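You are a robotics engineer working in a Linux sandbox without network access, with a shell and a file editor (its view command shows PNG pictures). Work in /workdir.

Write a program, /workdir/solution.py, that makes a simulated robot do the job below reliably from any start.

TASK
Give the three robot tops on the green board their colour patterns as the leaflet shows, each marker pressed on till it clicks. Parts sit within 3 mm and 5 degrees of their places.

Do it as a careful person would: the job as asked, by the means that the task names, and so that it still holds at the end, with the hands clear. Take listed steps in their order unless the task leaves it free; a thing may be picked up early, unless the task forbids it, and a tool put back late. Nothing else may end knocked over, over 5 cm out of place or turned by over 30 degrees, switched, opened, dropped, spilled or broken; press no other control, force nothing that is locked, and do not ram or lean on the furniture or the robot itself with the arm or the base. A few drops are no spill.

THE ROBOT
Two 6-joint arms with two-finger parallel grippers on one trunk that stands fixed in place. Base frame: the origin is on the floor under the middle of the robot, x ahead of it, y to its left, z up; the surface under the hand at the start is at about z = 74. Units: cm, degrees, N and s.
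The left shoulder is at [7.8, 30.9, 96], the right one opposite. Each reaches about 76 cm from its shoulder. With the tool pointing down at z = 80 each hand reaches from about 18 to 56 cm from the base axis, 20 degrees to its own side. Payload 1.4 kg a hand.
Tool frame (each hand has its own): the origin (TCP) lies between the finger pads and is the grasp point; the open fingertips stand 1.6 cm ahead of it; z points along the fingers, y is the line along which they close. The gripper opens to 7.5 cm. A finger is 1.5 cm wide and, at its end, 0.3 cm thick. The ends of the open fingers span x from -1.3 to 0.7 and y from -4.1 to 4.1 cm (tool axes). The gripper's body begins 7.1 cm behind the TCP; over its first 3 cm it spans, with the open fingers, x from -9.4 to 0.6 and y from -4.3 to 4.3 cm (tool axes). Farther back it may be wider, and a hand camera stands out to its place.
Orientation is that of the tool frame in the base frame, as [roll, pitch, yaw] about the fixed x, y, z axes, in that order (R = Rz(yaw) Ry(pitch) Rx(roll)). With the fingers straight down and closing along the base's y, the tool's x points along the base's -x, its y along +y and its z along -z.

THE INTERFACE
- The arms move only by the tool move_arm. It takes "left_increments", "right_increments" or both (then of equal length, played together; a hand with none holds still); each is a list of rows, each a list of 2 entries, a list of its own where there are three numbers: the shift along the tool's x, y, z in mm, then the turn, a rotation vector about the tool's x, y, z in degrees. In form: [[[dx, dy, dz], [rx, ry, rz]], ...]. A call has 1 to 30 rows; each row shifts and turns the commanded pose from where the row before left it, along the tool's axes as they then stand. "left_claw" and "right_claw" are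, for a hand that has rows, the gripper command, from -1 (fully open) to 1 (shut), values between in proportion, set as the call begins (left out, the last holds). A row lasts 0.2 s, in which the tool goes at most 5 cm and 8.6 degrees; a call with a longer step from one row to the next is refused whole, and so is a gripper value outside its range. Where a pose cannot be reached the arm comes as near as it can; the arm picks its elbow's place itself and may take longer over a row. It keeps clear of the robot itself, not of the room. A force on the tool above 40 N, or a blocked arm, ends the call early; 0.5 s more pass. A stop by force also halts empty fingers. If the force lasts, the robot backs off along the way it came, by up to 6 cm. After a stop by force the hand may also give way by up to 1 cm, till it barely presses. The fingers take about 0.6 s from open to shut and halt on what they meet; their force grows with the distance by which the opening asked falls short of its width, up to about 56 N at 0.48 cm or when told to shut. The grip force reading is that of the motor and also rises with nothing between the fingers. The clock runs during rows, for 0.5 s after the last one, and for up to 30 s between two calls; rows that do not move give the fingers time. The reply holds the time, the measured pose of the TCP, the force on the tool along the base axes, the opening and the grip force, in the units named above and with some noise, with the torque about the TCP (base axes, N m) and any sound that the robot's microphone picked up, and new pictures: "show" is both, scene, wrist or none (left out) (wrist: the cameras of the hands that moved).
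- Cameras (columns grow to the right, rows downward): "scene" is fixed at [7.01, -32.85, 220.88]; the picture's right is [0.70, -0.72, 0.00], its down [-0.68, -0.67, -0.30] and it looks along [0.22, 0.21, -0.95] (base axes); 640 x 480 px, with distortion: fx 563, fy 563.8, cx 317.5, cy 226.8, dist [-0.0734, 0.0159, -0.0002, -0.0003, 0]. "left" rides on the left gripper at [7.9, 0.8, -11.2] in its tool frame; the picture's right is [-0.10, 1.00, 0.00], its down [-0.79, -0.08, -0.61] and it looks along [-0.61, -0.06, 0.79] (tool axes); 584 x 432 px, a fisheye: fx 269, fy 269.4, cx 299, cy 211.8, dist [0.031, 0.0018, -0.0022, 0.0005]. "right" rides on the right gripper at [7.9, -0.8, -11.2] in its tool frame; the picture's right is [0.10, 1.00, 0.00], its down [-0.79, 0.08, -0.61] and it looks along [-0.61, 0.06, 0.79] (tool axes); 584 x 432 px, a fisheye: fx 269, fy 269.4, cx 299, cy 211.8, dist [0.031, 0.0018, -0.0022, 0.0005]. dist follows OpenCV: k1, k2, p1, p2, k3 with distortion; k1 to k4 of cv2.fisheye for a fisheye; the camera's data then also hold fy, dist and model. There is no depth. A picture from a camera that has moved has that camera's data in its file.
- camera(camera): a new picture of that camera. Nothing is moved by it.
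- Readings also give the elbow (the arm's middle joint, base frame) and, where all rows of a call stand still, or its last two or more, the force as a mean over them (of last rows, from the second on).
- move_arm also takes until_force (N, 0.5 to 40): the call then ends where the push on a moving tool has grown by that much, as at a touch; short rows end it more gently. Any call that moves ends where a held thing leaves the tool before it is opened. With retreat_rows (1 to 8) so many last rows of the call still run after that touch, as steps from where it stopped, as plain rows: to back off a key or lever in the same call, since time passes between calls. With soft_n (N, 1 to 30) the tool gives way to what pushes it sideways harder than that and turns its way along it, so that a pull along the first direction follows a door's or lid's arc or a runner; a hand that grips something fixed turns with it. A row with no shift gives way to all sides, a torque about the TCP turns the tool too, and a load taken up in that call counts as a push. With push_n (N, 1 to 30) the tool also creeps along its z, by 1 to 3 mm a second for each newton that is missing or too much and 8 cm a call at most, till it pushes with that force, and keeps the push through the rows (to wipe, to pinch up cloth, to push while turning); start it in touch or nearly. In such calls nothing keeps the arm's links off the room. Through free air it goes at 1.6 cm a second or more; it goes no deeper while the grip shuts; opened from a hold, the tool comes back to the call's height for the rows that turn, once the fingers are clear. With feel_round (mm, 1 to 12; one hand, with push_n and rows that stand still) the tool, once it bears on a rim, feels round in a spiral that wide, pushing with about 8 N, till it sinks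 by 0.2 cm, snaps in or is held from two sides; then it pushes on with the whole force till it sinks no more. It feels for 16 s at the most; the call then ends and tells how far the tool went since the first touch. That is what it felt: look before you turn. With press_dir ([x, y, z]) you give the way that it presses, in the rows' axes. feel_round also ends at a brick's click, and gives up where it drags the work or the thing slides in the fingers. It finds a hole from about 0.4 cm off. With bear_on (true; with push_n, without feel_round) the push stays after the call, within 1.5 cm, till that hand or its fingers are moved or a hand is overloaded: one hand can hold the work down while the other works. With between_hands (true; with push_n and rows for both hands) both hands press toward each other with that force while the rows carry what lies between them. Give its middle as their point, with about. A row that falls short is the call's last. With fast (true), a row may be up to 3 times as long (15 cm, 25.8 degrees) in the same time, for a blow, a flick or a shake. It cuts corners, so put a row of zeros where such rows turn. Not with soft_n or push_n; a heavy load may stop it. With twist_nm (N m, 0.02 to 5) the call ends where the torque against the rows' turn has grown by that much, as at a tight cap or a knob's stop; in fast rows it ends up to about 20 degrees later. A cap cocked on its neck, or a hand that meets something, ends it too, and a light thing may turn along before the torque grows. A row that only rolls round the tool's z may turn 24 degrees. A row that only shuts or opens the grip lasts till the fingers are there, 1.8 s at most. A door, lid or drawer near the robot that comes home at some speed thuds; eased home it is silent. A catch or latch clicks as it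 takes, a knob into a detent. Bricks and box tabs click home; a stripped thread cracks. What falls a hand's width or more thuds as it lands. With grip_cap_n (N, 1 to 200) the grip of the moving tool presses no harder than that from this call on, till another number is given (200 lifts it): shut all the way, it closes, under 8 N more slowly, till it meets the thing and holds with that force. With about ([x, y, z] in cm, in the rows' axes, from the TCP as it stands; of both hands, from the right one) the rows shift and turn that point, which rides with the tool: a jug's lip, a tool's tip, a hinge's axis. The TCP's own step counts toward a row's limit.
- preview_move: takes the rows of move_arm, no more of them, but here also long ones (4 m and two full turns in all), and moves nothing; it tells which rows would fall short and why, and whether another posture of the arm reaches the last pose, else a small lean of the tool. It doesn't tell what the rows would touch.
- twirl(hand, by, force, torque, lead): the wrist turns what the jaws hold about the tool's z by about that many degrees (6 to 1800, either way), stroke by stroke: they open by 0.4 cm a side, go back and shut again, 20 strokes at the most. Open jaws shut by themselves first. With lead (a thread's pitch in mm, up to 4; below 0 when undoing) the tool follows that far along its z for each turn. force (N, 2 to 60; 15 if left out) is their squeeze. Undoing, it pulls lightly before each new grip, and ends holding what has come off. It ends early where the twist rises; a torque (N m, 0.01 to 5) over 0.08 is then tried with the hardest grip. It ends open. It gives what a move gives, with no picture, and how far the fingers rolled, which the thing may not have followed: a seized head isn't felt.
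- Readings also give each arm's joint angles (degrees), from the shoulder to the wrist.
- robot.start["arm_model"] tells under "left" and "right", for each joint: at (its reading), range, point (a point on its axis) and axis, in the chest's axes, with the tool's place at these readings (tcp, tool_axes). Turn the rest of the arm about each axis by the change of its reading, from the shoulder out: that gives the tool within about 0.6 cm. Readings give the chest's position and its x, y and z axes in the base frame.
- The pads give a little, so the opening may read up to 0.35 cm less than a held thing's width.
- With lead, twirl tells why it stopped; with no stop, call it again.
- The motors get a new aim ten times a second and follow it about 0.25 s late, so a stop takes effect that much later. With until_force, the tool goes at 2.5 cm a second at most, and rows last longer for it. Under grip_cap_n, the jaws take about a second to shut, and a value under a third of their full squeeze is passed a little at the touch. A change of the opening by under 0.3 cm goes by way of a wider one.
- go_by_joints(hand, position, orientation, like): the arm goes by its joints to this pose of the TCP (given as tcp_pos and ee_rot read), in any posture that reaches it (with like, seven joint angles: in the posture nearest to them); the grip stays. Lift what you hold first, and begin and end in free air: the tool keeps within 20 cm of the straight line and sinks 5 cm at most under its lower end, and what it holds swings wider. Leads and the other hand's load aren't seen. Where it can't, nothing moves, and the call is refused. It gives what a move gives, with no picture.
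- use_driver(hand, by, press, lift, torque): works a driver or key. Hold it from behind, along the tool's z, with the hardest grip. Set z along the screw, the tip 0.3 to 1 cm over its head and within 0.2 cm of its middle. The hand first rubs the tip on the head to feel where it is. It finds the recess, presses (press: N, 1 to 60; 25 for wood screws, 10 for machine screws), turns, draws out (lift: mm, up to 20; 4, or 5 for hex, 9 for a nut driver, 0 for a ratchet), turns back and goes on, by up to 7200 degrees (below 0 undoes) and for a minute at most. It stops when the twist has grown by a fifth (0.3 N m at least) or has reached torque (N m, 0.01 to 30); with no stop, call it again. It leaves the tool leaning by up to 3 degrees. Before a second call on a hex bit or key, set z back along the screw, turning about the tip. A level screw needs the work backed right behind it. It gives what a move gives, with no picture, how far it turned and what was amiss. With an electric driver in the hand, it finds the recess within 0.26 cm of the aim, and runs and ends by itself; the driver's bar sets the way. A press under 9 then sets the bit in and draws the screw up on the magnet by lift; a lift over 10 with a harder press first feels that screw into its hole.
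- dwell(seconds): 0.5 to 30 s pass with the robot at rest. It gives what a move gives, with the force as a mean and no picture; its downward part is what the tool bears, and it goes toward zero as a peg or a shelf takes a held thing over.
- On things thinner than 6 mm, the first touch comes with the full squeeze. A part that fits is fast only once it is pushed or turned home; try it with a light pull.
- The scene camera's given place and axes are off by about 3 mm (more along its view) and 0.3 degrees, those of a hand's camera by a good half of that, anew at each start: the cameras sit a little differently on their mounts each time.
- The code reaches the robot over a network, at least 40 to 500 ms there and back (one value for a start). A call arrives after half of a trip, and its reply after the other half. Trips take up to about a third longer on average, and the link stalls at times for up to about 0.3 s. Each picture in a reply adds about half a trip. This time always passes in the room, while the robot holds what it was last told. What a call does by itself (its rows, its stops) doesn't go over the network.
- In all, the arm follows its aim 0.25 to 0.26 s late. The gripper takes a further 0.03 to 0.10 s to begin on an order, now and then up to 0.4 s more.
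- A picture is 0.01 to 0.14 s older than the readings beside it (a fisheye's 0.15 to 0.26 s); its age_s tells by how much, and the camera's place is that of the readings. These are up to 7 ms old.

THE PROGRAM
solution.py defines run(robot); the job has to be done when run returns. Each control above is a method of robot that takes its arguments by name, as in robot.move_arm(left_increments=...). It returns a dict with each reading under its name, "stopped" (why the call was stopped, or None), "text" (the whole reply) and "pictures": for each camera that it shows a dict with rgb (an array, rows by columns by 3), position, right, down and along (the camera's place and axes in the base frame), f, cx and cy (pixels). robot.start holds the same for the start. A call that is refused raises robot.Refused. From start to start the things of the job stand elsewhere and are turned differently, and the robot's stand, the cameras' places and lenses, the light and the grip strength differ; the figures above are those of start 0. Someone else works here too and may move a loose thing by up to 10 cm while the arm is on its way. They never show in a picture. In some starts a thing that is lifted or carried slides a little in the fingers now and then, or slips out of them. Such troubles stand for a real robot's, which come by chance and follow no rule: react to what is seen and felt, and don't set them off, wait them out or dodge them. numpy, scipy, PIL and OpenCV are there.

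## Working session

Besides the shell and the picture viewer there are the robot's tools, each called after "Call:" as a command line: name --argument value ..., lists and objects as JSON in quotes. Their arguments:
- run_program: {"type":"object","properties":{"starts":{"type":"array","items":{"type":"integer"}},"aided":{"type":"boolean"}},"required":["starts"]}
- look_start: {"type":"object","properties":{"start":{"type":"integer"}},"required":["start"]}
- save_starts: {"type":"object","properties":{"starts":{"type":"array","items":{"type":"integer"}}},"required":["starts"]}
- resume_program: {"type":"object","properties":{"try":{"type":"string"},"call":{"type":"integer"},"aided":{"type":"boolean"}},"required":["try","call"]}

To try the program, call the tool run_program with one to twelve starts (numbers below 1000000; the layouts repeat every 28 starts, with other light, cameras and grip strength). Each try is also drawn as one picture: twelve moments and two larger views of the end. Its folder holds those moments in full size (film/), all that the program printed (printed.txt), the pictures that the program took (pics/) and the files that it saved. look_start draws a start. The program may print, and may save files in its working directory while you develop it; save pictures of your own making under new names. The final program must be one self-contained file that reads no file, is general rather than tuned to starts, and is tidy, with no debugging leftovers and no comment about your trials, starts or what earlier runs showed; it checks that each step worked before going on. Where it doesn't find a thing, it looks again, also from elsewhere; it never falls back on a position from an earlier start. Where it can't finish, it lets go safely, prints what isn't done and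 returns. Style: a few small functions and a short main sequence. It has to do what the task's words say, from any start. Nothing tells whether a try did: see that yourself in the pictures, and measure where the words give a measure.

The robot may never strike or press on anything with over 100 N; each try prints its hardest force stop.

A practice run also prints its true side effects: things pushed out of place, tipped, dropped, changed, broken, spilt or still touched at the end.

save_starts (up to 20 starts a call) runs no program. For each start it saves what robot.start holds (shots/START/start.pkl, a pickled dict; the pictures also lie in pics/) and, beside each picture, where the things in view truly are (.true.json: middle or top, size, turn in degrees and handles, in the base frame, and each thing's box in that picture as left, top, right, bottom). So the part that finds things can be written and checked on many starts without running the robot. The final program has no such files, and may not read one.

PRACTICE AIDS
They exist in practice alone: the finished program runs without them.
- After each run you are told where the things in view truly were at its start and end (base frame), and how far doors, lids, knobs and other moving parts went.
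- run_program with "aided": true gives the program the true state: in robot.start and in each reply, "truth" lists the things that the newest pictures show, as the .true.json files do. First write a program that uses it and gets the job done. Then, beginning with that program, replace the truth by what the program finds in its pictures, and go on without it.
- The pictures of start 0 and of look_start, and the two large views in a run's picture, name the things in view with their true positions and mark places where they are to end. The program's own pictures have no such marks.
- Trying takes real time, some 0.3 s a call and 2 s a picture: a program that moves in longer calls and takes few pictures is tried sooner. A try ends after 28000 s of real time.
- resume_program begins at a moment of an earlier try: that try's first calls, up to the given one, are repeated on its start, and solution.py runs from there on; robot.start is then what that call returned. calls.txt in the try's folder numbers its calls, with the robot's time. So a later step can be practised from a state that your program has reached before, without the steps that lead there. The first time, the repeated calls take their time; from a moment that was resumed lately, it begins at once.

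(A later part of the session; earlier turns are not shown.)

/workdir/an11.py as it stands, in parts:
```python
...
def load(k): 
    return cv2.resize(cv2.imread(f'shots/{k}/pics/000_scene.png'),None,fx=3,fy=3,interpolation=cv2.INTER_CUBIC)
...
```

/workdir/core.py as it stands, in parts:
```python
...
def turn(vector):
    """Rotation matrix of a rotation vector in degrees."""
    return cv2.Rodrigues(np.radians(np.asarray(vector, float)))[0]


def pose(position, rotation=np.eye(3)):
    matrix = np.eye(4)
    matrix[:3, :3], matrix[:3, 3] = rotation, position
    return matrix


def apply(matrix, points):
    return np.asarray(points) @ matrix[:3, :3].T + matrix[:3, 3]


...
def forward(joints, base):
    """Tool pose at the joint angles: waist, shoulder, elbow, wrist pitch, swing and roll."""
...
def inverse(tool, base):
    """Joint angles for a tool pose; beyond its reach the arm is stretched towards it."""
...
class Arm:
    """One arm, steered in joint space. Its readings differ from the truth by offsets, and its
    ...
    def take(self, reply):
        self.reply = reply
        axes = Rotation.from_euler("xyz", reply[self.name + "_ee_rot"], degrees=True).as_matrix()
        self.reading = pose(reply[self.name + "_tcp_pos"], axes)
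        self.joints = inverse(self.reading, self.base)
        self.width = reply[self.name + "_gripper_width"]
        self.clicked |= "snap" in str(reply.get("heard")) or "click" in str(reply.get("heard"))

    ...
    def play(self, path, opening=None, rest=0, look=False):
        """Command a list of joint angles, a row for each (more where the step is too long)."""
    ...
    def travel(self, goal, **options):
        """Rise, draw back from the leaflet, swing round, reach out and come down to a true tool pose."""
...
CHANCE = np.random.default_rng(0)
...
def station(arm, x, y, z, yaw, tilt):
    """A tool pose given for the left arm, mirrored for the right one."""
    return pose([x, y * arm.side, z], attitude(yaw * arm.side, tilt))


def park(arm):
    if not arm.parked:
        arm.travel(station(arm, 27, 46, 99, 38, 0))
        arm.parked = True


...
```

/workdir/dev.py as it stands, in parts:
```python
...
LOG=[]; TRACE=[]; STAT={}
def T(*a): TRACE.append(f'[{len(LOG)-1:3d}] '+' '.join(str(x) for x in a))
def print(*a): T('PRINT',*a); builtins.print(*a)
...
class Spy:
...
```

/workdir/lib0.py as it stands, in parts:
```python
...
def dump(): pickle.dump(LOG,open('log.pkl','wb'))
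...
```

```bash
cd /workdir && cat > an20.py <<'E'
import pickle,sys,numpy as np
from core import *
np.set_printoptions(precision=2,suppress=True,linewidth=200)
def rd(r,n): return pose(r[n+'_tcp_pos'],Rotation.from_euler('xyz',r[n+'_ee_rot'],degrees=True).as_matrix())
def jac(q,base):
    T0=forward(q,base); J=np.zeros((6,6))
    for i in range(6):
        T1=forward(q+0.01*np.eye(6)[i],base)
        J[:3,i]=(T1[:3,3]-T0[:3,3])/np.radians(.01)/100; J[3:,i]=Rotation.from_matrix(T1[:3,:3]@T0[:3,:3].T).as_rotvec()/np.radians(.01)
    return J
def series(run,n,both=False):
    L=pickle.load(open(f'runs/{run}/log.pkl','rb')); base=np.array([6,30 if n=='left' else -30,96.])
    C=rd(L[0][2],n); out=[]; qp=inverse(C,base)
    for i,(name,k,r) in enumerate(L):
        rows=k.get(n+'_increments'); path=[]
        for d,w in rows or []:
            C=C@pose(np.array(d)/10,turn(w)); path.append(inverse(C,base))
        R=rd(r,n); q=inverse(R,base)
        if name=='go_by_joints' and k['hand']==n: C=pose(k['position'],Rotation.from_euler('xyz',k['orientation'],degrees=True).as_matrix())
        if r.get('stopped') and (rows or both): C=R
        F=r.get(n+'_mean force'); tau=None
        if F is not None: tau=-jac(q,base).T@np.r_[F,r[n+'_ft_torque']]
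        out.append(dict(i=i,moved=bool(rows),q=q,dq=q-qp,c=inverse(C,base),path=np.array(path),tau=tau,F=F,R=R,w=r[n+'_gripper_width'],stopped=r.get('stopped'))); qp=q
    return out
if __name__=='__main__':
    for s in series(sys.argv[1],sys.argv[2]):
        if int(sys.argv[3])<=s['i']<=int(sys.argv[4]) and s['tau'] is not None and (s['moved'] or len(sys.argv)>5):
            print(s['i'],'dq',s['dq'],'c-q',s['c']-s['q'],'tau',s['tau'])
E
python an20.py 010_start2 left 8 56 | sed 's/  */ /g'
```

```text
8 dq [-44.91 10.43 36.01 -54.66 -0.31 1.09] c-q [-0.15 0.73 0.89 -1.09 0.41 -0.34] tau [-0.19 0.32 0.14 -0.15 -0.09 -0.08]
9 dq [-0.96 3.88 2.39 -6.36 1.03 -1.05] c-q [-0.22 0.91 0.51 -0.42 0.56 -0.84] tau [-0.18 0.57 0.34 -0.04 -0.1 -0.08]
10 dq [-0.06 1.97 0.34 -1.9 0.13 -0.26] c-q [-0.25 1.22 0.75 -1.92 0.56 -0.65] tau [-0.12 1.06 0.49 -0.19 -0.16 -0.04]
11 dq [-0.03 -0.03 0.08 -0.14 0.14 -0.33] c-q [-0.27 1.19 0.76 -1.95 0.5 -0.43] tau [ 0.06 1.41 0.81 -0.1 -0.13 -0.08]
12 dq [-0.04 0.02 -0.01 -0.02 -0.12 0.16] c-q [-0.11 1.24 0.84 -2.11 -0.51 0.66] tau [ 0.06 1.73 0.82 -0.26 -0.1 0.09]
13 dq [ 0.05 0.02 -0.03 0.01 -0.03 0.25] c-q [-0.15 1.22 0.88 -2.12 -0.48 0.41] tau [-0.08 2.03 1.03 -0.23 -0.06 0.06]
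14 dq [ 0.57 23.49 -54.07 30.38 -0.14 0.37] c-q [ 0.36 1.28 -0.08 0.38 -0.69 0.41] tau [ 0.19 0.17 -0.37 -0.44 0.04 0.05]
15 dq [ 0.23 1.28 0.21 -1.17 0.18 -0.67] c-q [ 0.36 0.99 0.64 -0.59 0.43 -0.44] tau [ 0.06 0.77 0.5 0.04 0.09 -0.06]
16 dq [ 0.08 0.01 -0.12 0.32 0.09 0.08] c-q [ 0.38 -1.43 -1.07 0.84 0.46 0.6 ] tau [ 0.2 -0.97 -0.66 -0.1 0.13 0.05]
17 dq [ 0.08 0.03 -0.45 0.01 -0.13 0.28] c-q [ 0.38 -1.5 -0.75 -0.8 -0.51 0.52] tau [ 0.18 -1.05 -0.81 -0.25 0.08 0.08]
19 dq [ 0.04 -0.03 0.41 -0.28 -0.11 0.04] c-q [ 0.07 1.41 0.4 -0.2 -0.11 -0.27] tau [0.22 0.93 0.66 0.1 0.05 0.02]
20 dq [-0.14 0.54 0.13 -0.56 0.21 -0.14] c-q [ 0.18 1.82 1. 0.3 -0.31 -0.03] tau [ 0.27 1.84 1.15 0.12 0.01 -0.04]
21 dq [-0.02 0.04 0. 0.05 -0.01 0.08] c-q [ 0.13 3.39 1.84 -0.1 -0.24 -0.11] tau [ 0.07 4.02 2.04 -0.16 -0.1 -0.06]
22 dq [-0.02 0.01 -0.02 0.1 -0. -0.02] c-q [ 0.1 4.72 2.51 -0.5 -0.23 -0.07] tau [ 0.14 6.39 3.57 0.07 -0.02 -0.03]
24 dq [-0.15 -0. -0.12 0.21 -0.78 -0.15] c-q [ 0.31 0.68 0.59 -0.31 0.64 0.11] tau [ 0.52 1.06 0.5 -0.08 0.16 0.08]
25 dq [ 0.03 -3.53 -2.63 6.66 -0.02 0.03] c-q [ 0.16 -1.64 -1.34 1.03 0.3 0.04] tau [ 0.11 -1.13 -0.68 0.02 0.06 0.02]
26 dq [-0.03 2.71 -4.41 1.71 0.78 0.17] c-q [ 0.12 1.11 -0.87 0.4 0.42 0.43] tau [ 0.09 -0.63 -1.65 -1.32 0.1 0.04]
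27 dq [ 0.22 1.55 1.29 -3.43 -0.08 -0.08] c-q [ 0.2 1.34 0.67 -0.65 0.33 -0.57] tau [ 0.24 0.8 0.46 -0.02 0.09 0.03]
30 dq [ 41.6 -14.63 33.04 -20.28 0.53 -0.59] c-q [-0.11 0.89 0.82 -0.81 -0.7 0.43] tau [-0.05 0.6 0.46 0.06 -0.04 0.02]
31 dq [-1.42 3.2 1.21 -4.31 -0.11 0.08] c-q [-0.33 1.21 0.71 -0.74 -0.72 0.18] tau [-0.18 0.78 0.46 -0.04 -0.12 -0.04]
32 dq [-0.04 1.5 0.82 -1.82 -0.01 -0.04] c-q [-0.37 1.61 0.62 -1.51 -0.9 -0.58] tau [-0.35 1.53 0.46 -0.34 -0.33 -0.09]
33 dq [ 0. 0.08 -0.15 0.07 -0.01 0.1 ] c-q [-0.4 1.5 -0.82 -1.64 -0.88 -0.72] tau [-0.34 0.54 -1.29 -1.29 -0.26 -0.11]
34 dq [-0.01 -0.05 0.13 -0.07 0.01 -0.11] c-q [-0.4 1.52 0.68 -1.66 -0.88 -0.53] tau [-0.4 1.65 0.43 -0.47 -0.32 -0.07]
35 dq [-0. 0.01 -0.03 -0.17 0.39 0.1 ] c-q [-0.4 1.51 0.71 -1.48 -1.28 -0.63] tau [-0.49 1.71 0.55 -0.33 -0.25 -0.04]
36 dq [-35.36 22.44 -54.42 32.13 -1.47 1.33] c-q [ 0.11 0.78 0.77 -0.59 0.02 -0.01] tau [ 0.17 -0.21 -0.81 -0.84 0.06 0.04]
37 dq [ 0.36 1.02 0.61 -2.71 0.7 -0.64] c-q [ 0.26 1.17 1.18 -0.89 0.55 -0.69] tau [ 0.26 0.76 0.36 -0.06 0.11 -0.01]
38 dq [-0.01 -0.21 1.32 -0.81 0.01 -0.11] c-q [ 0.16 1.41 0.11 -0.1 0.58 -0.64] tau [ 0.12 0.94 0.63 0.14 0.08 -0.05]
40 dq [ 0.01 0.02 0.01 0.07 -0. 0.01] c-q [ 0.07 1.6 0.28 -0.4 0.19 -0.22] tau [ 0.18 0.05 -1.28 -1.54 0.12 -0.01]
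41 dq [-0.22 1.43 -2.82 2.2 -0. -0.12] c-q [-0.12 2.28 -0.71 0.1 0.11 -0.57] tau [-0.2 -0.09 -1.97 -2.33 -0.05 -0.07]
42 dq [-0.01 0.98 -1.94 1.46 -0.1 -0.11] c-q [-0.32 2.77 -1.67 0.87 0.15 -0.58] tau [-0.31 -0.03 -1.9 -2.32 -0.07 -0.1 ]
43 dq [-0.02 -1.33 1.84 -1.51 -0.11 0.29] c-q [-0.15 -2.23 1.42 -1.28 -0.58 0.53] tau [-0.11 1.06 2.34 2.18 -0.09 0.07]
44 dq [ 0.04 -0.84 1.31 -0.98 -0.03 0.34] c-q [-0.13 -1.85 0.46 -0.47 -0.64 0.35] tau [-0.13 1.15 2.55 2.36 -0.09 0.04]
46 dq [ 0.08 0.15 -0.37 0.31 0. -0.02] c-q [-0.12 1.48 1.23 -0.76 -0.39 -0.36] tau [-0.05 1.18 -0.36 -1.17 -0.03 -0.05]
47 dq [ 0.18 -0.83 1.51 -1.09 -0. 0.08] c-q [ 0.2 -1.09 1.48 -0.52 -0.24 0.43] tau [0.33 2.11 2.86 2.11 0.12 0.06]
48 dq [-0.3 -0.48 1. -0.91 0.24 -0.2 ] c-q [-0.21 -0.81 0.86 -0.1 0.36 -0.66] tau [-0.01 1.95 2.67 1.97 0.06 -0.03]
49 dq [ 0.02 0.77 -3.01 3.54 -0.22 -0.08] c-q [-0.15 1.21 -0.63 0.48 -0.52 -0.63] tau [-0.04 -1.36 -2.54 -2.23 -0.05 -0.01]
51 dq [ 0.04 -0.21 0.88 -0.67 -0.01 0.04] c-q [-0.1 1.72 -0.02 0.21 -0.35 0.23] tau [-0.03 1.01 0.68 0.18 -0.03 0.03]
52 dq [ 0.03 0.38 -0.02 -0.26 0.21 -0.07] c-q [-0.09 2.34 0.98 0.26 -0.44 0.2 ] tau [ 0.02 2.06 0.67 -0.47 -0.11 -0.02]
53 dq [ 0.05 -0.12 0.29 -0.07 -0.01 0.05] c-q [-0.11 4.07 1.71 0.02 -0.31 0.06] tau [ 0.22 4.43 2.1 -0.23 -0.14 -0.03]
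54 dq [ 0.06 0.08 -0.03 0.05 0. -0.04] c-q [-0.12 5.34 2.75 -0.34 -0.27 0.06] tau [ 0.29 6.6 3.06 -0.42 -0.15 0.02]
56 dq [-0.23 -0.03 -0.01 0.13 -0.77 -0.23] c-q [ 0.24 0.69 0.92 -0.42 0.51 0.25] tau [0.52 1.4 0.87 0.16 0.1 0.08]
```

```bash
cd /workdir && cat > an21.py <<'E'
from an20 import *
L=pickle.load(open('runs/010_start2/log.pkl','rb'))
S=series('010_start2','left')
prev=None
for s in S:
    r=L[s['i']][2]; j=np.array(r['left_joint angles'])[[0,1,3,4,5,6]]*[-1,1,1,1,1,1]
    if 35<=s['i']<=52 or 80<=s['i']<=92:
        print(s['i'],'rep',j[1:4],'d',(j-prev)[1:4],'mine-rep',(s['q']-j)[1:4],'c-rep',(s['c']-j)[1:4],'F',s['F'],r['left_ft_torque'],'t',r['time_s'])
        if s['i'] in (37,38,40): print(s['path'][:,1:4])
    prev=j
print(pickle.load(open('shots/0/start.pkl','rb'))['arm_model']['left'])
E
python an21.py | sed 's/  */ /g'
```

```text
35 rep [ 39.1 105.8 27.8] d [ 0.1 0. -0.2] mine-rep [-0.03 0.04 -0.05] c-rep [ 1.48 0.75 -1.53] F [-1.59, 0.47, 5.59] [0.02, 0.0, 0.03] t 93.0
36 rep [61.6 51.3 60. ] d [ 22.5 -54.5 32.2] mine-rep [-0.1 0.12 -0.12] c-rep [ 0.68 0.89 -0.71] F [-3.54, -0.21, 0.67] [0.0, -0.03, 0.02] t 97.9
37 rep [62.5 52.1 57.2] d [ 0.9 0.8 -2.8] mine-rep [ 0.02 -0.08 -0.02] c-rep [ 1.19 1.1 -0.92] F [-0.06, -0.46, 1.71] [-0.03, 0.04, -0.03] t 100.5
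[[63.14 52.7 57.7 ]
 [63.54 53.07 56.66]
 [63.69 53.2 56.28]
 [63.69 53.2 56.28]
 [63.69 53.2 56.28]
 [63.69 53.2 56.28]]
38 rep [62.4 53.2 56.5] d [-0.1 1.1 -0.7] mine-rep [-0.09 0.15 -0.13] c-rep [ 1.33 0.25 -0.23] F [0.85, -0.15, 1.78] [-0.06, 0.05, -0.06] t 102.7
[[63.73 53.45 56.27]
 [63.73 53.45 56.27]
 [63.73 53.45 56.27]
 [63.73 53.45 56.27]]
39 rep [63.5 52.6 56.4] d [ 1.1 -0.6 -0.1] mine-rep [-0.02 0.02 0.02] c-rep [ 1.36 -0.22 -1.29] F None [-0.06, 0.04, -0.02] t 105.1
40 rep [63.4 52.8 56.4] d [-0.1 0.2 0. ] mine-rep [ 0.1 -0.17 0.09] c-rep [ 1.71 0.1 -0.3 ] F [-6.36, -0.03, 2.44] [-0.07, -0.04, -0.03] t 106.8
[[65.11 52.9 56.1 ]
 [65.11 52.9 56.1 ]
 [65.11 52.9 56.1 ]
 [65.11 52.9 56.1 ]]
41 rep [65. 49.6 58.8] d [ 1.6 -3.2 2.4] mine-rep [-0.07 0.2 -0.11] c-rep [ 2.21 -0.5 -0.01] F [-9.66, 0.96, 3.32] [-0.03, -0.09, -0.04] t 109.9
42 rep [65.9 47.9 60.1] d [ 0.9 -1.7 1.3] mine-rep [ 0.01 -0.04 0.05] c-rep [ 2.78 -1.71 0.92] F [-9.64, 1.23, 3.41] [-0.06, -0.1, -0.06] t 113.0
43 rep [64.5 49.9 58.5] d [-1.4 2. -1.6] mine-rep [ 0.08 -0.2 0.14] c-rep [-2.15 1.22 -1.14] F [9.11, -0.37, -1.05] [0.07, 0.05, 0.07] t 115.4
44 rep [63.8 50.9 57.8] d [-0.7 1. -0.7] mine-rep [-0.06 0.11 -0.14] c-rep [-1.91 0.58 -0.61] F [9.72, -0.32, -1.12] [0.06, 0.02, 0.05] t 117.6
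45 rep [64.3 51. 56.8] d [ 0.5 0.1 -1. ] mine-rep [ 0.02 0.05 -0.05] c-rep [ 1.72 0.97 -1. ] F None [0.0, 0.04, -0.07] t 120.1
46 rep [64.4 50.9 56.9] d [ 0.1 -0.1 0.1] mine-rep [ 0.07 -0.22 0.16] c-rep [ 1.56 1. -0.6 ] F [-4.72, 0.41, 4.22] [0.0, -0.03, -0.04] t 121.7
47 rep [63.7 52. 56.1] d [-0.7 1.1 -0.8] mine-rep [-0.05 0.19 -0.12] c-rep [-1.15 1.67 -0.65] F [8.65, -1.1, 1.16] [-0.01, 0.0, 0.02] t 124.6
48 rep [63.2 53.2 55.1] d [-0.5 1.2 -1. ] mine-rep [-0.03 -0.01 -0.04] c-rep [-0.84 0.85 -0.13] F [8.09, -0.3, 1.04] [-0.08, 0.0, -0.04] t 127.2
49 rep [63.9 50.3 58.5] d [ 0.7 -2.9 3.4] mine-rep [ 0.04 -0.12 0.1 ] c-rep [ 1.25 -0.75 0.58] F [-9.22, 0.51, 0.45] [0.04, -0.03, 0.01] t 129.7
50 rep [64.5 50.9 57.1] d [ 0.6 0.6 -1.4] mine-rep [ 0.06 -0.14 0.1 ] c-rep [ 1.14 1.36 -1.31] F None [0.05, 0.08, 0.02] t 132.2
51 rep [64.4 51.5 56.6] d [-0.1 0.6 -0.5] mine-rep [-0.05 0.13 -0.06] c-rep [1.68 0.11 0.15] F [0.94, -0.04, 1.84] [0.02, 0.03, 0.03] t 133.8
52 rep [64.8 51.5 56.4] d [ 0.4 0. -0.2] mine-rep [-0.07 0.11 -0.12] c-rep [2.27 1.09 0.14] F [-1.65, 0.04, 5.02] [0.11, 0.0, 0.0] t 136.0
80 rep [61.1 52.7 57.3] d [ 20.8 -51.1 29.3] mine-rep [ 0.05 -0.09 0.05] c-rep [0.91 0.66 0.07] F [-1.97, 0.15, 1.22] [-0.02, -0.05, -0.06] t 215.3
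81 rep [62.1 52.9 55.4] d [ 1. 0.2 -1.9] mine-rep [-0.06 0.04 -0.07] c-rep [ 1.12 1.37 -1.04] F [-0.05, 0.0, 1.92] [-0.03, 0.07, -0.05] t 218.1
82 rep [62.9 52.5 56.5] d [ 0.8 -0.4 1.1] mine-rep [ 0.07 -0.07 0.02] c-rep [ 0.8 0.16 -0.04] F [-6.69, 0.48, 0.5] [-0.02, -0.04, -0.02] t 220.5
83 rep [62.6 53.1 55.4] d [-0.3 0.6 -1.1] mine-rep [ 0.05 -0.05 0.11] c-rep [-1.85 0.79 -0.58] F [5.81, 0.04, -0.82] [0.01, 0.08, 0.01] t 222.7
84 rep [63.1 53.4 54.4] d [ 0.5 0.3 -1. ] mine-rep [ 0.09 -0.15 0.08] c-rep [ 1.25 1.04 -0.86] F None [-0.04, 0.06, 0.0] t 224.8
85 rep [63.2 53.2 54.5] d [ 0.1 -0.2 0.1] mine-rep [ 0.06 -0.06 0.02] c-rep [ 1.39 1.07 -0.58] F [-2.93, 0.45, 4.12] [-0.02, -0.05, 0.0] t 226.5
86 rep [62.6 54.3 53.6] d [-0.6 1.1 -0.9] mine-rep [-0.03 0.08 -0.03] c-rep [-1.44 2.36 -1.01] F [8.02, 0.05, 1.48] [-0.03, 0.01, -0.05] t 229.4
87 rep [61.7 56. 52.2] d [-0.9 1.7 -1.4] mine-rep [ 0.11 -0.11 0.13] c-rep [-1.17 1.8 -0.51] F [8.81, 0.28, 1.54] [-0.01, 0.06, -0.08] t 232.2
88 rep [62.5 52.7 55.8] d [ 0.8 -3.3 3.6] mine-rep [ 0.04 0.03 -0.05] c-rep [ 1.25 -0.55 0.79] F [-8.34, 0.84, 0.46] [-0.03, -0.05, 0.01] t 234.6
89 rep [63. 52.1 56.7] d [ 0.5 -0.6 0.9] mine-rep [ 0.02 -0.07 0.07] c-rep [ 1.06 -0.42 0.24] F [-9.52, 0.81, 0.16] [0.07, -0.06, 0.08] t 236.8
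90 rep [63. 51.7 56.6] d [ 0. -0.4 -0.1] mine-rep [ 0.06 -0.11 0.17] c-rep [ 0.64 -0.15 -0.98] F [-7.91, 0.91, -0.05] [0.06, 0.05, -0.02] t 239.0
91 rep [63.7 52.6 55.2] d [ 0.7 0.9 -1.4] mine-rep [-0.09 0.12 -0.01] c-rep [ 1.41 0.79 -1.21] F None [0.05, 0.01, 0.0] t 241.5
92 rep [64. 52.6 55.1] d [ 0.3 0. -0.1] mine-rep [-0.06 0.16 -0.08] c-rep [ 1.11 0.96 -0.56] F [-0.69, 0.14, 1.96] [0.03, 0.03, 0.0] t 243.1
{'at': [-26.36, 6.68, 0.0, 98.54, 75.69, 90.35, -25.74], 'range': [[-148.0, 173.0], [-88.0, 118.0], [0.0, 0.0], [2.0, 175.0], [-88.0, 88.0], [2.0, 178.0], [-118.0, 118.0]], 'point': [[6.0, 30.0, -4.09], [7.79, 30.89, 0.0], [7.79, 30.89, 0.0], [10.55, 32.25, 26.22], [33.14, 43.44, 25.58], [36.57, 45.15, 18.12], [32.97, 43.39, 14.65]], 'axis': [[0.0, 0.0, -1.0], [-0.444, 0.8961, 0.0], [0.0, 0.0, 0.0], [-0.444, 0.8961, 0.0], [-0.444, 0.8961, 0.0], [0.8959, 0.4439, -0.0159], [0.017, 0.0016, 0.9999]], 'slides': [False, False, False, False, False, False, False], 'tcp': [28.35, 43.32, 1.63], 'tool_axes': [[-0.9998, -0.0107, 0.017], [-0.0107, 0.9999, -0.0014], [-0.017, -0.0016, -0.9999]]}
```

```bash
cd /workdir && cat > e7.py <<'E'

def run(robot):
    robot=Spy(robot)
    try:
        a=Arm(robot,'left'); b=Arm(robot,'right'); park(b)
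        for place in ((55,27,86,0,12),(38,15,86,-20,12)):
            a.travel(station(a,*place),rest=3)
            q0=inverse(a.command,a.base); q=q0.copy()
            for j in (1,2,3,0,4):
                st=0.2 if j else 0.05
                for d in [1]*16+[-1]*26+[1]*10:
                    q[j]+=d*st; a.play([q],rest=2)
                T('joint',j)
            for k in range(3): a.take(robot.dwell(seconds=3))
            # jumps of various size
            for j in (1,2,3):
                for d in (3,0.5,-2.5,-0.3,-0.6,2.2,0.3,1.0,-3.0,-0.6):
                    q[j]+=d; a.play([q],rest=3)
                T('jumps',j)
    finally:
        pickle.dump(LOG,open('log.pkl','wb')); open('trace.txt','w').write('\n'.join(TRACE)+'\n')
E
cat core.py dev.py e7.py > solution.py
```

```text
(no output)
```

Call:
run_program --starts '[2]' --aided true

```text
start 2: the program ran to its end; ended at 875 s after 589 calls; force stops 0; side effects: none; picture: runs/011_start2/film.png
truly, at the start (base frame, cm): team marker middle [36.6, -9.8, 74.5], turned -5.0 degrees; number marker middle [63.6, 28.4, 74.5], turned 63.0 degrees; number marker middle [31.7, -27.6, 74.5], turned 52.0 degrees; number marker middle [76.6, 25.7, 74.5], turned -175.0 degrees; number marker middle [27.6, -4.5, 74.5], turned 9.0 degrees; team marker middle [29.7, 15.0, 74.5], turned 36.0 degrees; number marker middle [36.4, 50.6, 74.5], turned 166.0 degrees; number marker middle [67.9, -30.5, 74.5], turned -157.0 degrees; number marker middle [33.9, 40.2, 74.5], turned -8.0 degrees; number marker middle [51.9, 38.9, 74.5], turned -121.0 degrees; team marker middle [32.8, 26.4, 74.5], turned -4.0 degrees; number marker middle [48.2, -36.7, 74.5], turned -176.0 degrees; number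 marker middle [29.4, -11.8, 74.5], turned 115.0 degrees; number marker middle [56.0, 49.9, 74.5], turned -96.0 degrees; number marker middle [40.9, -31.4, 74.5], turned 147.0 degrees
truly, at the end (base frame, cm): team marker middle [36.6, -9.8, 74.5], turned -5.0 degrees; number marker middle [63.6, 28.4, 74.5], turned 63.0 degrees; number marker middle [31.7, -27.6, 74.5], turned 52.0 degrees; number marker middle [76.6, 25.7, 74.5], turned -175.0 degrees; number marker middle [27.6, -4.5, 74.5], turned 9.0 degrees; team marker middle [29.7, 15.0, 74.5], turned 36.0 degrees; number marker middle [36.4, 50.6, 74.5], turned 166.0 degrees; number marker middle [67.9, -30.5, 74.5], turned -157.0 degrees; number marker middle [33.9, 40.2, 74.5], turned -8.0 degrees; number marker middle [51.9, 38.9, 74.5], turned -121.0 degrees; team marker middle [32.8, 26.4, 74.5], turned -4.0 degrees; number marker middle [48.2, -36.7, 74.5], turned -176.0 degrees; number marker middle [29.4, -11.8, 74.5], turned 115.0 degrees; number marker middle [56.0, 49.9, 74.5], turned -96.0 degrees; number marker middle [40.9, -31.4, 74.5], turned 147.0 degrees; leaflet middle [76.6, -1.6, 87.3], turned -88.0 degrees
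```

```bash
cd /workdir && cat > an22.py <<'E'
from an20 import *
import matplotlib; matplotlib.use('Agg'); import matplotlib.pyplot as plt
L=pickle.load(open('runs/011_start2/log.pkl','rb'))
S=series('011_start2','left')
J=np.array([np.array(r['left_joint angles'])[[0,1,3,4,5,6]]*[-1,1,1,1,1,1] for _,_,r in L]); C=np.array([s['c'] for s in S]); Q=np.array([s['q'] for s in S])
fig,ax=plt.subplots(5,2,figsize=(18,14))
for col,(a,b) in enumerate(((3,296),(297,590))):
    for j in range(5):
        ax[j,col].plot(C[a:b,j],'k'); ax[j,col].plot(J[a:b,j],'r.-',ms=3); ax[j,col].grid()
plt.tight_layout(); plt.savefig('tmp/s.png',dpi=80)
E
python an22.py
```

```text
Traceback (most recent call last):
  File "/workdir/an22.py", line 2, in <module>
    import matplotlib; matplotlib.use('Agg'); import matplotlib.pyplot as plt
    ^^^^^^^^^^^^^^^^^
ModuleNotFoundError: No module named 'matplotlib'
```

View /workdir/tmp/s.png

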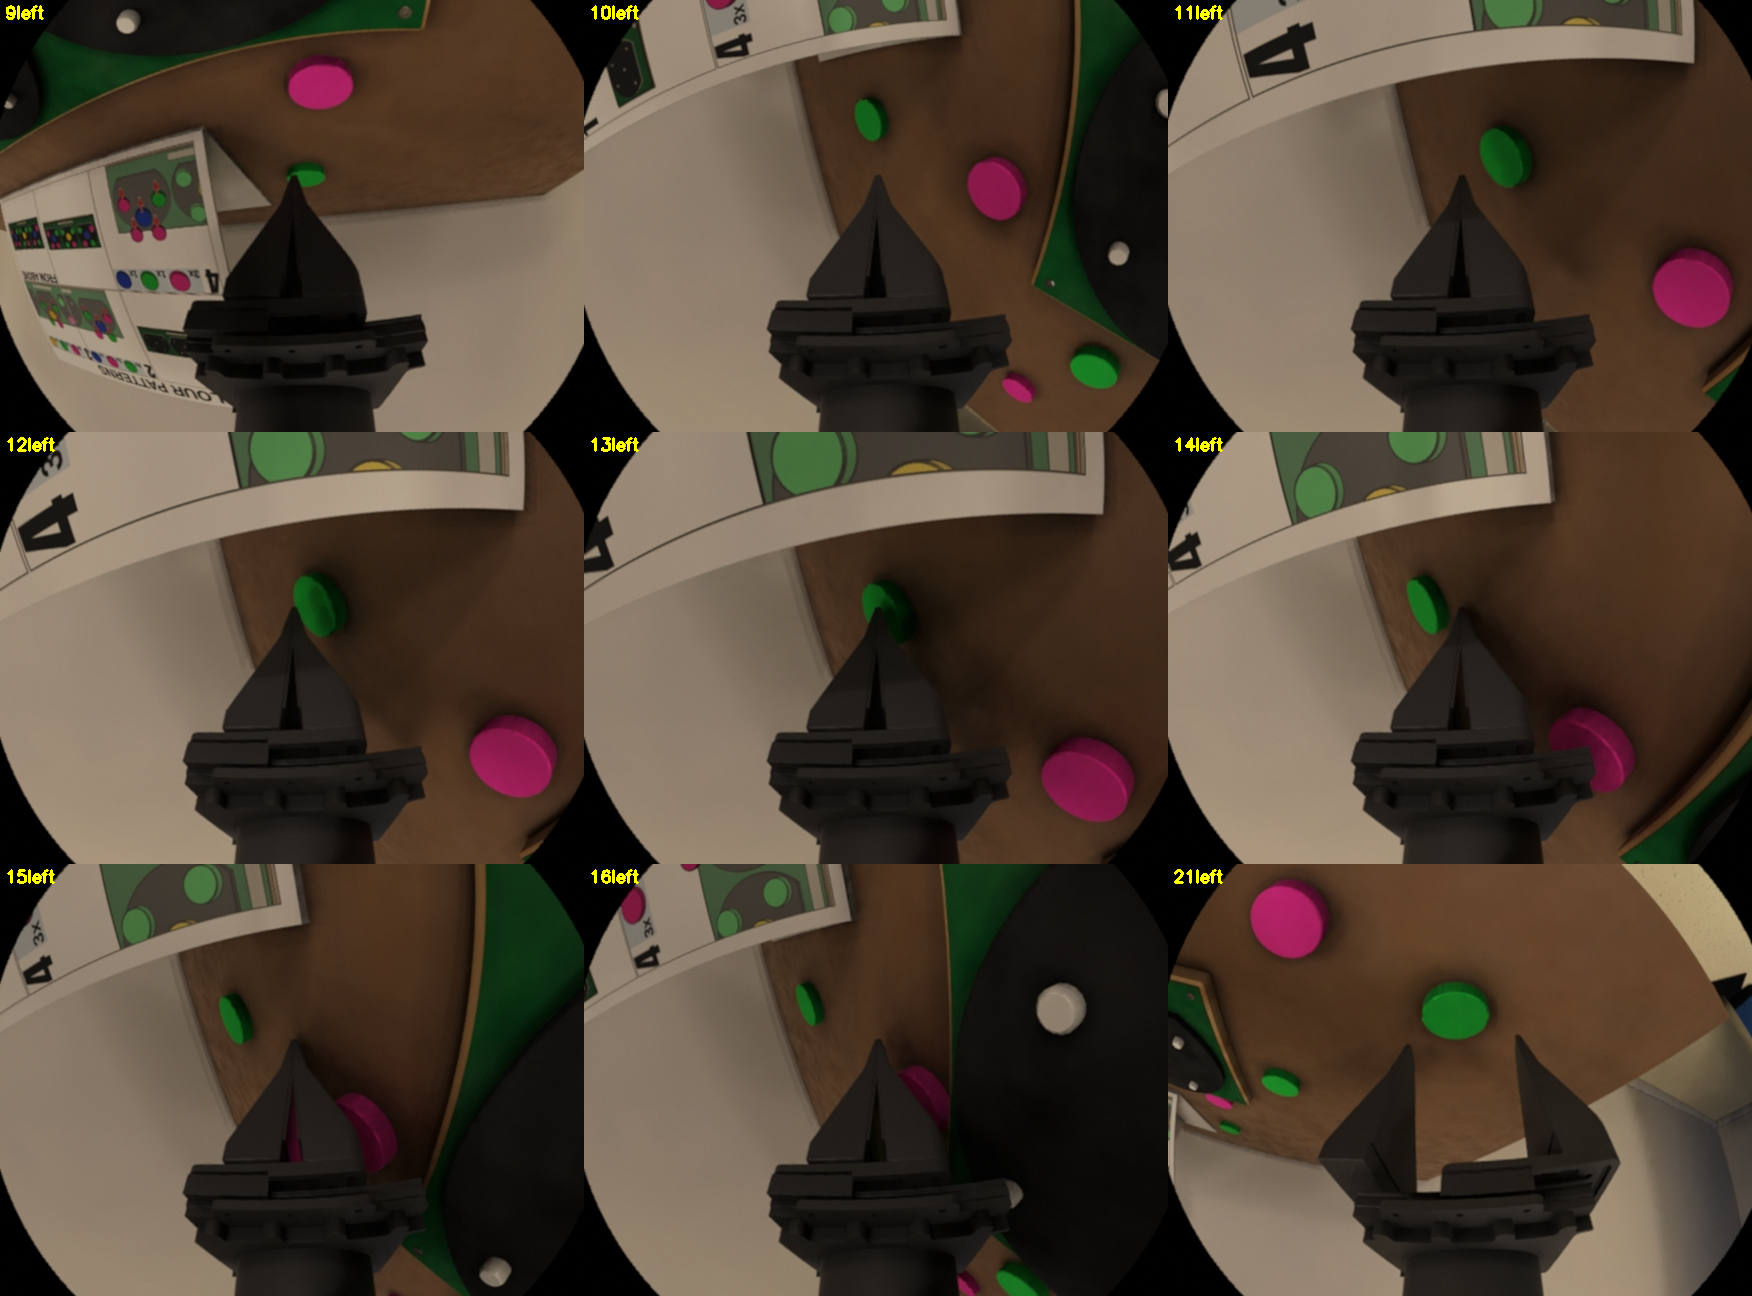

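```bash
cd /workdir && cat > plot.py <<'E'
import cv2,numpy as np
def panel(curves,w=860,h=230,title=''):
    im=np.full((h,w,3),255,np.uint8); allv=np.concatenate([np.asarray(c,float) for c in curves]); lo,hi=np.nanmin(allv),np.nanmax(allv); pad=.05*(hi-lo+1e-6); lo-=pad; hi+=pad
    st=[s for s in (.05,.1,.2,.5,1,2,5,10,20,50,100) if (hi-lo)/s<10][0]
    for v in np.arange(np.ceil(lo/st)*st,hi,st):
        y=int(h-(v-lo)/(hi-lo)*h); cv2.line(im,(0,y),(w,y),(220,220,220)); cv2.putText(im,f'{v:.1f}',(0,y),0,.4,(0,0,0))
    for c,col in zip(curves,((0,0,0),(0,0,255),(255,0,0),(0,160,0))):
        p=np.c_[35+np.arange(len(c))/len(c)*(w-40),h-(np.asarray(c)-lo)/(hi-lo)*h].astype(np.int32); cv2.polylines(im,[p],False,col,1,cv2.LINE_AA)
    cv2.putText(im,title,(w-120,15),0,.5,(0,0,0)); cv2.rectangle(im,(0,0),(w-1,h-1),(0,0,0)); return im
E
cat > an22.py <<'E'
from an20 import *
from plot import panel
L=pickle.load(open('runs/011_start2/log.pkl','rb'))
S=series('011_start2','left')
J=np.array([np.array(r['left_joint angles'])[[0,1,3,4,5,6]]*[-1,1,1,1,1,1] for _,_,r in L]); C=np.array([s['c'] for s in S]); Q=np.array([s['q'] for s in S])
cv2.imwrite('tmp/s.png',np.hstack([np.vstack([panel([C[a:b,j],J[a:b,j]],title=str(j)) for j in range(5)]) for a,b in ((3,295),(297,590))]))
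E
python an22.py
```

```text
(no output)
```

View /workdir/tmp/s.png

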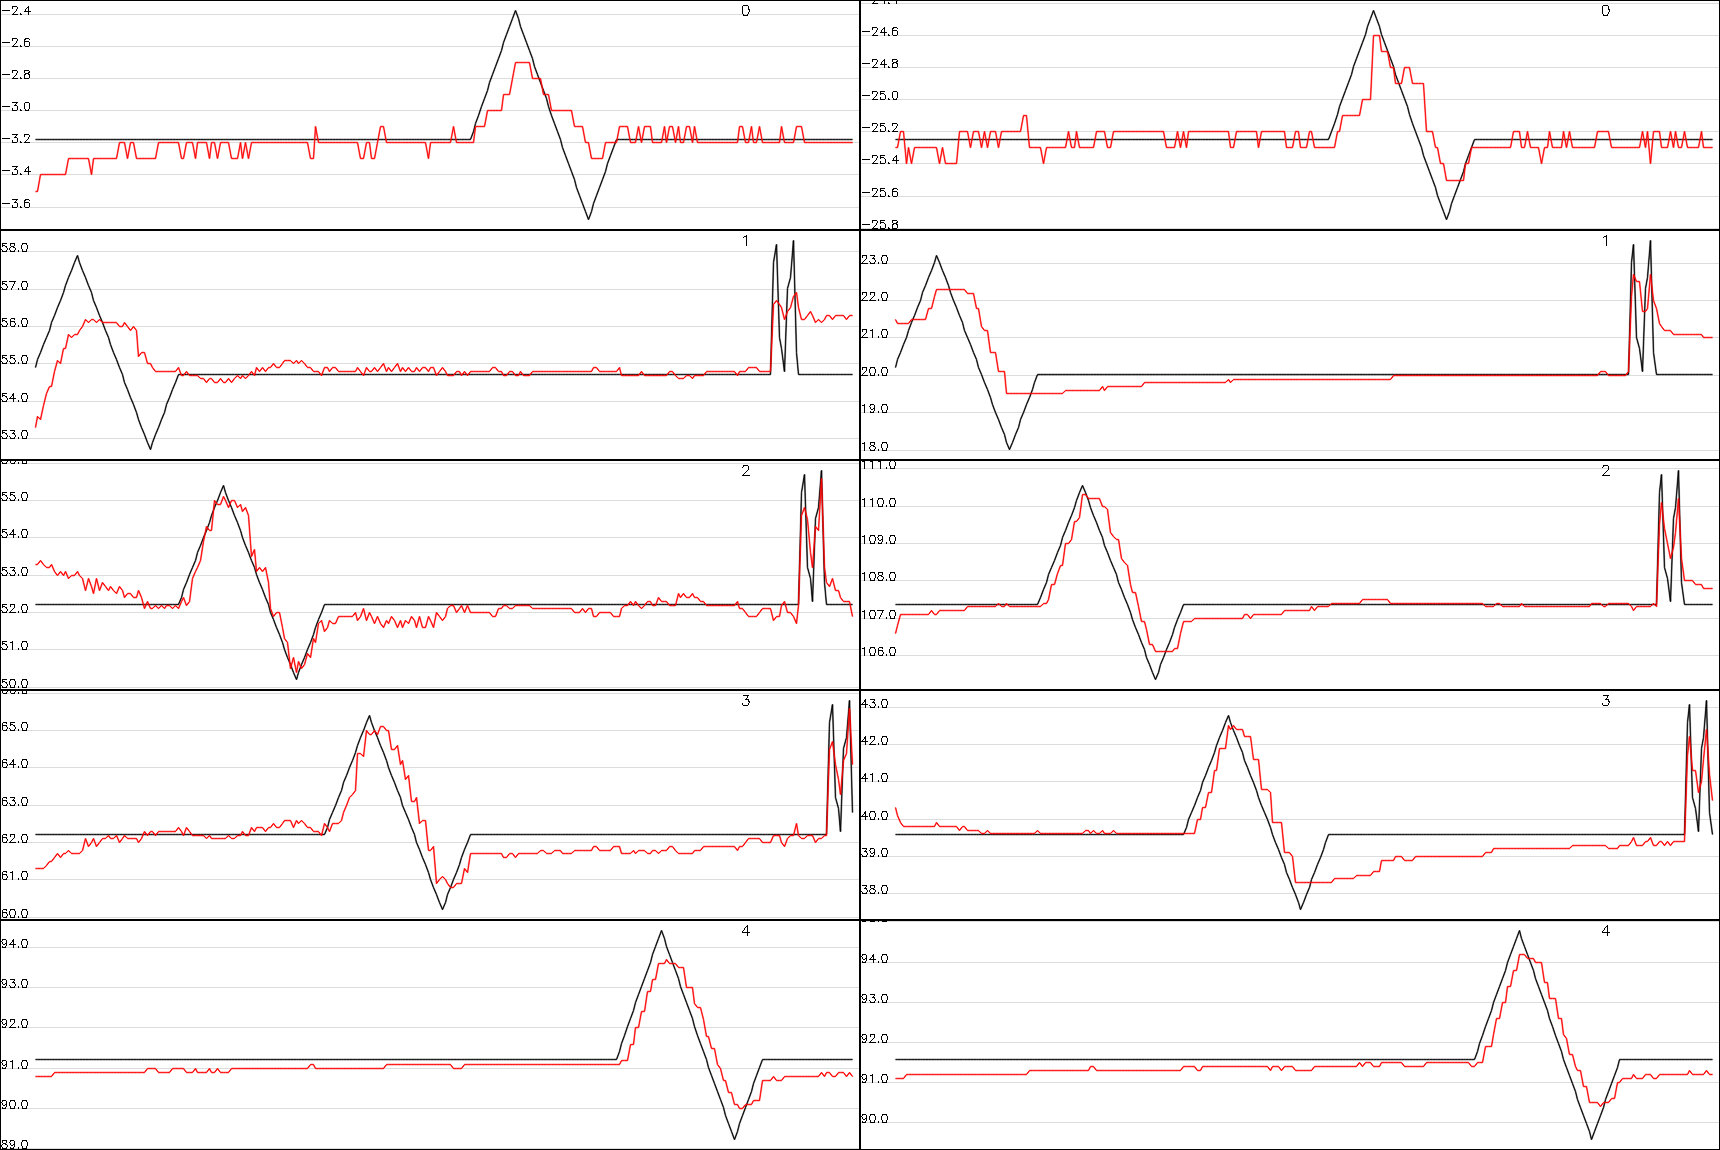

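```bash
cd /workdir && cat > e8.py <<'E'

def run(robot):
    robot=Spy(robot); res=[]
    E=np.array([-1.0,-2.0,-1.5,3.5,0,0]); LG=np.array([.25,1.1,.7,-.7,0,0])
    prof={'lin4':[1,1,.75,.5,.25,0],'ease5':[1,1,.69,.41,.19,.05,0],'quick2':[1,1,.5,0],'slow8':[1,1,.875,.75,.625,.5,.375,.25,.125,0],'exp':[1,1,.6,.35,.2,.1,0]}
    try:
        a=Arm(robot,'left'); b=Arm(robot,'right'); park(b)
        for place in ((55,27,84,0,12),(46,3,84,-35,15),(30,20,84,-20,5),(70,38,82,7,45)):
            g=station(a,*place); a.travel(g,rest=3)
            for name,p in prof.items():
                for k in range(9):
                    d=CHANCE.uniform(-.25,.25,3); aim=inverse(pose(d)@g,a.base)
                    a.play([aim+LG+E*s+np.array([0,-2*LG[1],-2*LG[2],-2*LG[3],0,0])*(i<1)*1+np.array([-2*LG[0],0,0,0,0,0])*(i<1) for i,s in enumerate(p)],rest=2)
                    res.append((place,name,aim,a.joints,apply(a.reading,[0,0,1.3])-apply(pose(d)@g,[0,0,1.3])))
    finally:
        pickle.dump(res,open('res.pkl','wb')); pickle.dump(LOG,open('log.pkl','wb')); open('trace.txt','w').write('\n'.join(TRACE)+'\n')
E
cat core.py dev.py e8.py > solution.py
```

```text
(no output)
```

Call:
run_program --starts '[2]' --aided true

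```text
start 2: the program ran to its end; ended at 504 s after 185 calls; force stops 0; side effects: none; picture: runs/012_start2/film.png
truly, at the start (base frame, cm): team marker middle [36.6, -9.8, 74.5], turned -5.0 degrees; number marker middle [63.6, 28.4, 74.5], turned 63.0 degrees; number marker middle [31.7, -27.6, 74.5], turned 52.0 degrees; number marker middle [76.6, 25.7, 74.5], turned -175.0 degrees; number marker middle [27.6, -4.5, 74.5], turned 9.0 degrees; team marker middle [29.7, 15.0, 74.5], turned 36.0 degrees; number marker middle [36.4, 50.6, 74.5], turned 166.0 degrees; number marker middle [67.9, -30.5, 74.5], turned -157.0 degrees; number marker middle [33.9, 40.2, 74.5], turned -8.0 degrees; number marker middle [51.9, 38.9, 74.5], turned -121.0 degrees; team marker middle [32.8, 26.4, 74.5], turned -4.0 degrees; number marker middle [48.2, -36.7, 74.5], turned -176.0 degrees; number marker middle [29.4, -11.8, 74.5], turned 115.0 degrees; number marker middle [56.0, 49.9, 74.5], turned -96.0 degrees; number marker middle [40.9, -31.4, 74.5], turned 147.0 degrees
truly, at the end (base frame, cm): team marker middle [36.6, -9.8, 74.5], turned -5.0 degrees; number marker middle [63.6, 28.4, 74.5], turned 63.0 degrees; number marker middle [31.7, -27.6, 74.5], turned 52.0 degrees; number marker middle [76.6, 25.7, 74.5], turned -175.0 degrees; number marker middle [27.6, -4.5, 74.5], turned 9.0 degrees; team marker middle [29.7, 15.0, 74.5], turned 36.0 degrees; number marker middle [36.4, 50.6, 74.5], turned 166.0 degrees; number marker middle [67.9, -30.5, 74.5], turned -157.0 degrees; number marker middle [33.9, 40.2, 74.5], turned -8.0 degrees; team marker middle [32.8, 26.4, 74.5], turned -4.0 degrees; number marker middle [48.2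, -36.7, 74.5], turned -176.0 degrees; number marker middle [29.4, -11.8, 74.5], turned 115.0 degrees; number marker middle [56.0, 49.9, 74.5], turned -96.0 degrees; number marker middle [40.9, -31.4, 74.5], turned 147.0 degrees; leaflet middle [76.6, -1.6, 87.3], turned -88.0 degrees
```

```bash
cd /workdir && cat > an23.py <<'E'
import pickle,sys,numpy as np,itertools
np.set_printoptions(precision=2,suppress=True,linewidth=200)
res=pickle.load(open(sys.argv[1]+'/res.pkl','rb'))
for k,g in itertools.groupby(res,key=lambda r:r[:2]):
    g=list(g); e=np.array([r[4] for r in g]); dq=np.array([r[3]-r[2] for r in g])
    print(k,'mean',e[1:].mean(0),'std',e[1:].std(0),'first',e[0]-e[1:].mean(0),'dq',dq[1:].mean(0)[:4],dq[1:].std(0)[:4])
E
python an23.py runs/012_start2
```

```text
((55, 27, 84, 0, 12), 'lin4') mean [ 0.04 -0.01  0.16] std [0.05 0.04 0.12] first [ 0.02 -0.04  0.06] dq [ 0.03 -0.15 -0.08  0.08] [0.05 0.22 0.24 0.19]
((55, 27, 84, 0, 12), 'ease5') mean [ 0.06 -0.02  0.13] std [0.1  0.03 0.07] first [-0.19  0.06 -0.06] dq [ 0.02  0.02 -0.33  0.21] [0.03 0.15 0.35 0.19]
((55, 27, 84, 0, 12), 'quick2') mean [-0.03  0.    0.01] std [0.12 0.06 0.13] first [ 0.1  -0.06  0.12] dq [ 0.04  0.01 -0.05  0.11] [0.08 0.18 0.33 0.17]
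((55, 27, 84, 0, 12), 'slow8') mean [ 0.07 -0.19  0.08] std [0.08 0.07 0.11] first [0.01 0.15 0.05] dq [-0.18 -0.07 -0.04 -0.1 ] [0.08 0.12 0.3  0.24]
((55, 27, 84, 0, 12), 'exp') mean [ 0.03 -0.28  0.02] std [0.04 0.05 0.11] first [-0.06 -0.02 -0.34] dq [-0.29 -0.1   0.15 -0.22] [0.06 0.19 0.26 0.23]
((46, 3, 84, -35, 15), 'lin4') mean [-0.04 -0.33  0.03] std [0.05 0.04 0.17] first [-0.07  0.05 -0.31] dq [-0.33  0.12 -0.27 -0.09] [0.03 0.2  0.15 0.21]
((46, 3, 84, -35, 15), 'ease5') mean [-0.02 -0.29  0.08] std [0.07 0.06 0.11] first [-0.01 -0.06  0.08] dq [-0.29  0.11 -0.36  0.05] [0.05 0.18 0.18 0.19]
((46, 3, 84, -35, 15), 'quick2') mean [-0.01 -0.31  0.04] std [0.05 0.07 0.19] first [-0.01 -0.01  0.06] dq [-0.3   0.19 -0.41  0.03] [0.06 0.28 0.27 0.21]
((46, 3, 84, -35, 15), 'slow8') mean [ 0.06 -0.22  0.04] std [0.03 0.04 0.12] first [-0.15  0.08 -0.16] dq [-0.18  0.24 -0.51  0.1 ] [0.03 0.16 0.16 0.14]
((46, 3, 84, -35, 15), 'exp') mean [ 0.07 -0.25  0.12] std [0.06 0.03 0.06] first [-0.07  0.05 -0.06] dq [-0.2   0.11 -0.45  0.05] [0.05 0.07 0.18 0.11]
((30, 20, 84, -20, 5), 'lin4') mean [ 0.12 -0.11 -0.27] std [0.06 0.04 0.02] first [-0.03 -0.04 -0.07] dq [-0.1   0.79 -0.24 -0.39] [0.06 0.09 0.11 0.13]
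((30, 20, 84, -20, 5), 'ease5') mean [ 0.07 -0.18 -0.3 ] std [0.02 0.04 0.03] first [0.02 0.   0.02] dq [-0.26  0.74 -0.1  -0.54] [0.07 0.1  0.13 0.17]
((30, 20, 84, -20, 5), 'quick2') mean [ 0.02 -0.15 -0.3 ] std [0.07 0.04 0.06] first [ 0.04  0.03 -0.04] dq [-0.24  0.77 -0.12 -0.4 ] [0.07 0.15 0.19 0.12]
((30, 20, 84, -20, 5), 'slow8') mean [ 0.06 -0.16 -0.27] std [0.03 0.05 0.03] first [ 0.02 -0.05 -0.02] dq [-0.23  0.68 -0.1  -0.46] [0.11 0.15 0.15 0.12]
((30, 20, 84, -20, 5), 'exp') mean [ 0.09 -0.16 -0.31] std [0.04 0.02 0.02] first [-0.05  0.    0.03] dq [-0.24  0.83 -0.18 -0.49] [0.06 0.13 0.14 0.09]
((70, 38, 82, 7, 45), 'lin4') mean [ 0.27 -0.62  0.11] std [0.18 0.05 0.27] first [ 0.08 -0.12  0.16] dq [-0.58  0.63 -1.49  0.85] [0.04 0.12 0.38 0.28]
((70, 38, 82, 7, 45), 'ease5') mean [ 0.24 -0.56  0.01] std [0.15 0.05 0.25] first [-0.04 -0.12  0.  ] dq [-0.5   0.76 -1.59  0.96] [0.06 0.23 0.29 0.5 ]
((70, 38, 82, 7, 45), 'quick2') mean [ 0.27 -0.44  0.04] std [0.16 0.05 0.26] first [ 0.06 -0.07  0.18] dq [-0.39  0.85 -1.84  1.09] [0.05 0.12 0.25 0.21]
((70, 38, 82, 7, 45), 'slow8') mean [ 0.29 -0.52  0.08] std [0.13 0.07 0.21] first [ 0.   -0.03  0.06] dq [-0.45  0.79 -1.74  0.96] [0.06 0.2  0.21 0.4 ]
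((70, 38, 82, 7, 45), 'exp') mean [ 0.25 -0.52  0.04] std [0.15 0.05 0.22] first [0.11 0.04 0.1 ] dq [-0.42  0.66 -1.41  0.76] [0.03 0.12 0.44 0.23]
```

```bash
cd /workdir && cat > an24.py <<'E'
import pickle,sys,numpy as np,itertools
from plot import *
from core import *
np.set_printoptions(precision=2,suppress=True,linewidth=200)
res=pickle.load(open(sys.argv[1]+'/res.pkl','rb'))
base=np.array([6,30,96.])
cols=[]
for k,g in itertools.groupby(res,key=lambda r:r[0]):
    g=list(g); e=np.array([r[4] for r in g]); dq=np.array([r[3]-r[2] for r in g]); aim=np.array([r[2] for r in g]); d=np.array([forward(a,base)[:3,3] for a in aim]); d-=d.mean(0)
    A=np.c_[d,np.ones(len(d))]; c=np.linalg.lstsq(A,e,rcond=None)[0]; print(k,'\n',c[:3].T,'res',(e-A@c).std(0),'diff',np.diff(e,axis=0).std(0))
    ims=[panel([e[:,0],e[:,1],e[:,2]],w=450,h=200,title='xyz')]
    for j in range(4):
        o=np.argsort(aim[:,j]); ims.append(panel([dq[o,j]],w=450,h=200,title=f'j{j} rng {np.ptp(aim[:,j]):.1f}'))
    cols.append(np.vstack(ims))
cv2.imwrite('tmp/s.png',np.hstack(cols))
E
python an24.py runs/012_start2
```

```text
(55, 27, 84, 0, 12) 
 [[-0.2   0.11  0.01]
 [ 0.04 -0.08  0.06]
 [ 0.05  0.02  0.16]] res [0.08 0.12 0.13] diff [0.13 0.07 0.19]
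(46, 3, 84, -35, 15) 
 [[-0.02  0.03  0.04]
 [ 0.    0.08 -0.03]
 [ 0.45 -0.15 -0.  ]] res [0.07 0.06 0.13] diff [0.08 0.07 0.21]
(30, 20, 84, -20, 5) 
 [[ 0.02  0.04  0.14]
 [ 0.04 -0.08 -0.02]
 [-0.04 -0.   -0.01]] res [0.05 0.04 0.04] diff [0.06 0.05 0.06]
(70, 38, 82, 7, 45) 
 [[-0.33  0.13  0.11]
 [-0.2   0.09 -0.13]
 [-0.22  0.16  0.18]] res [0.14 0.08 0.23] diff [0.2  0.09 0.31]
```

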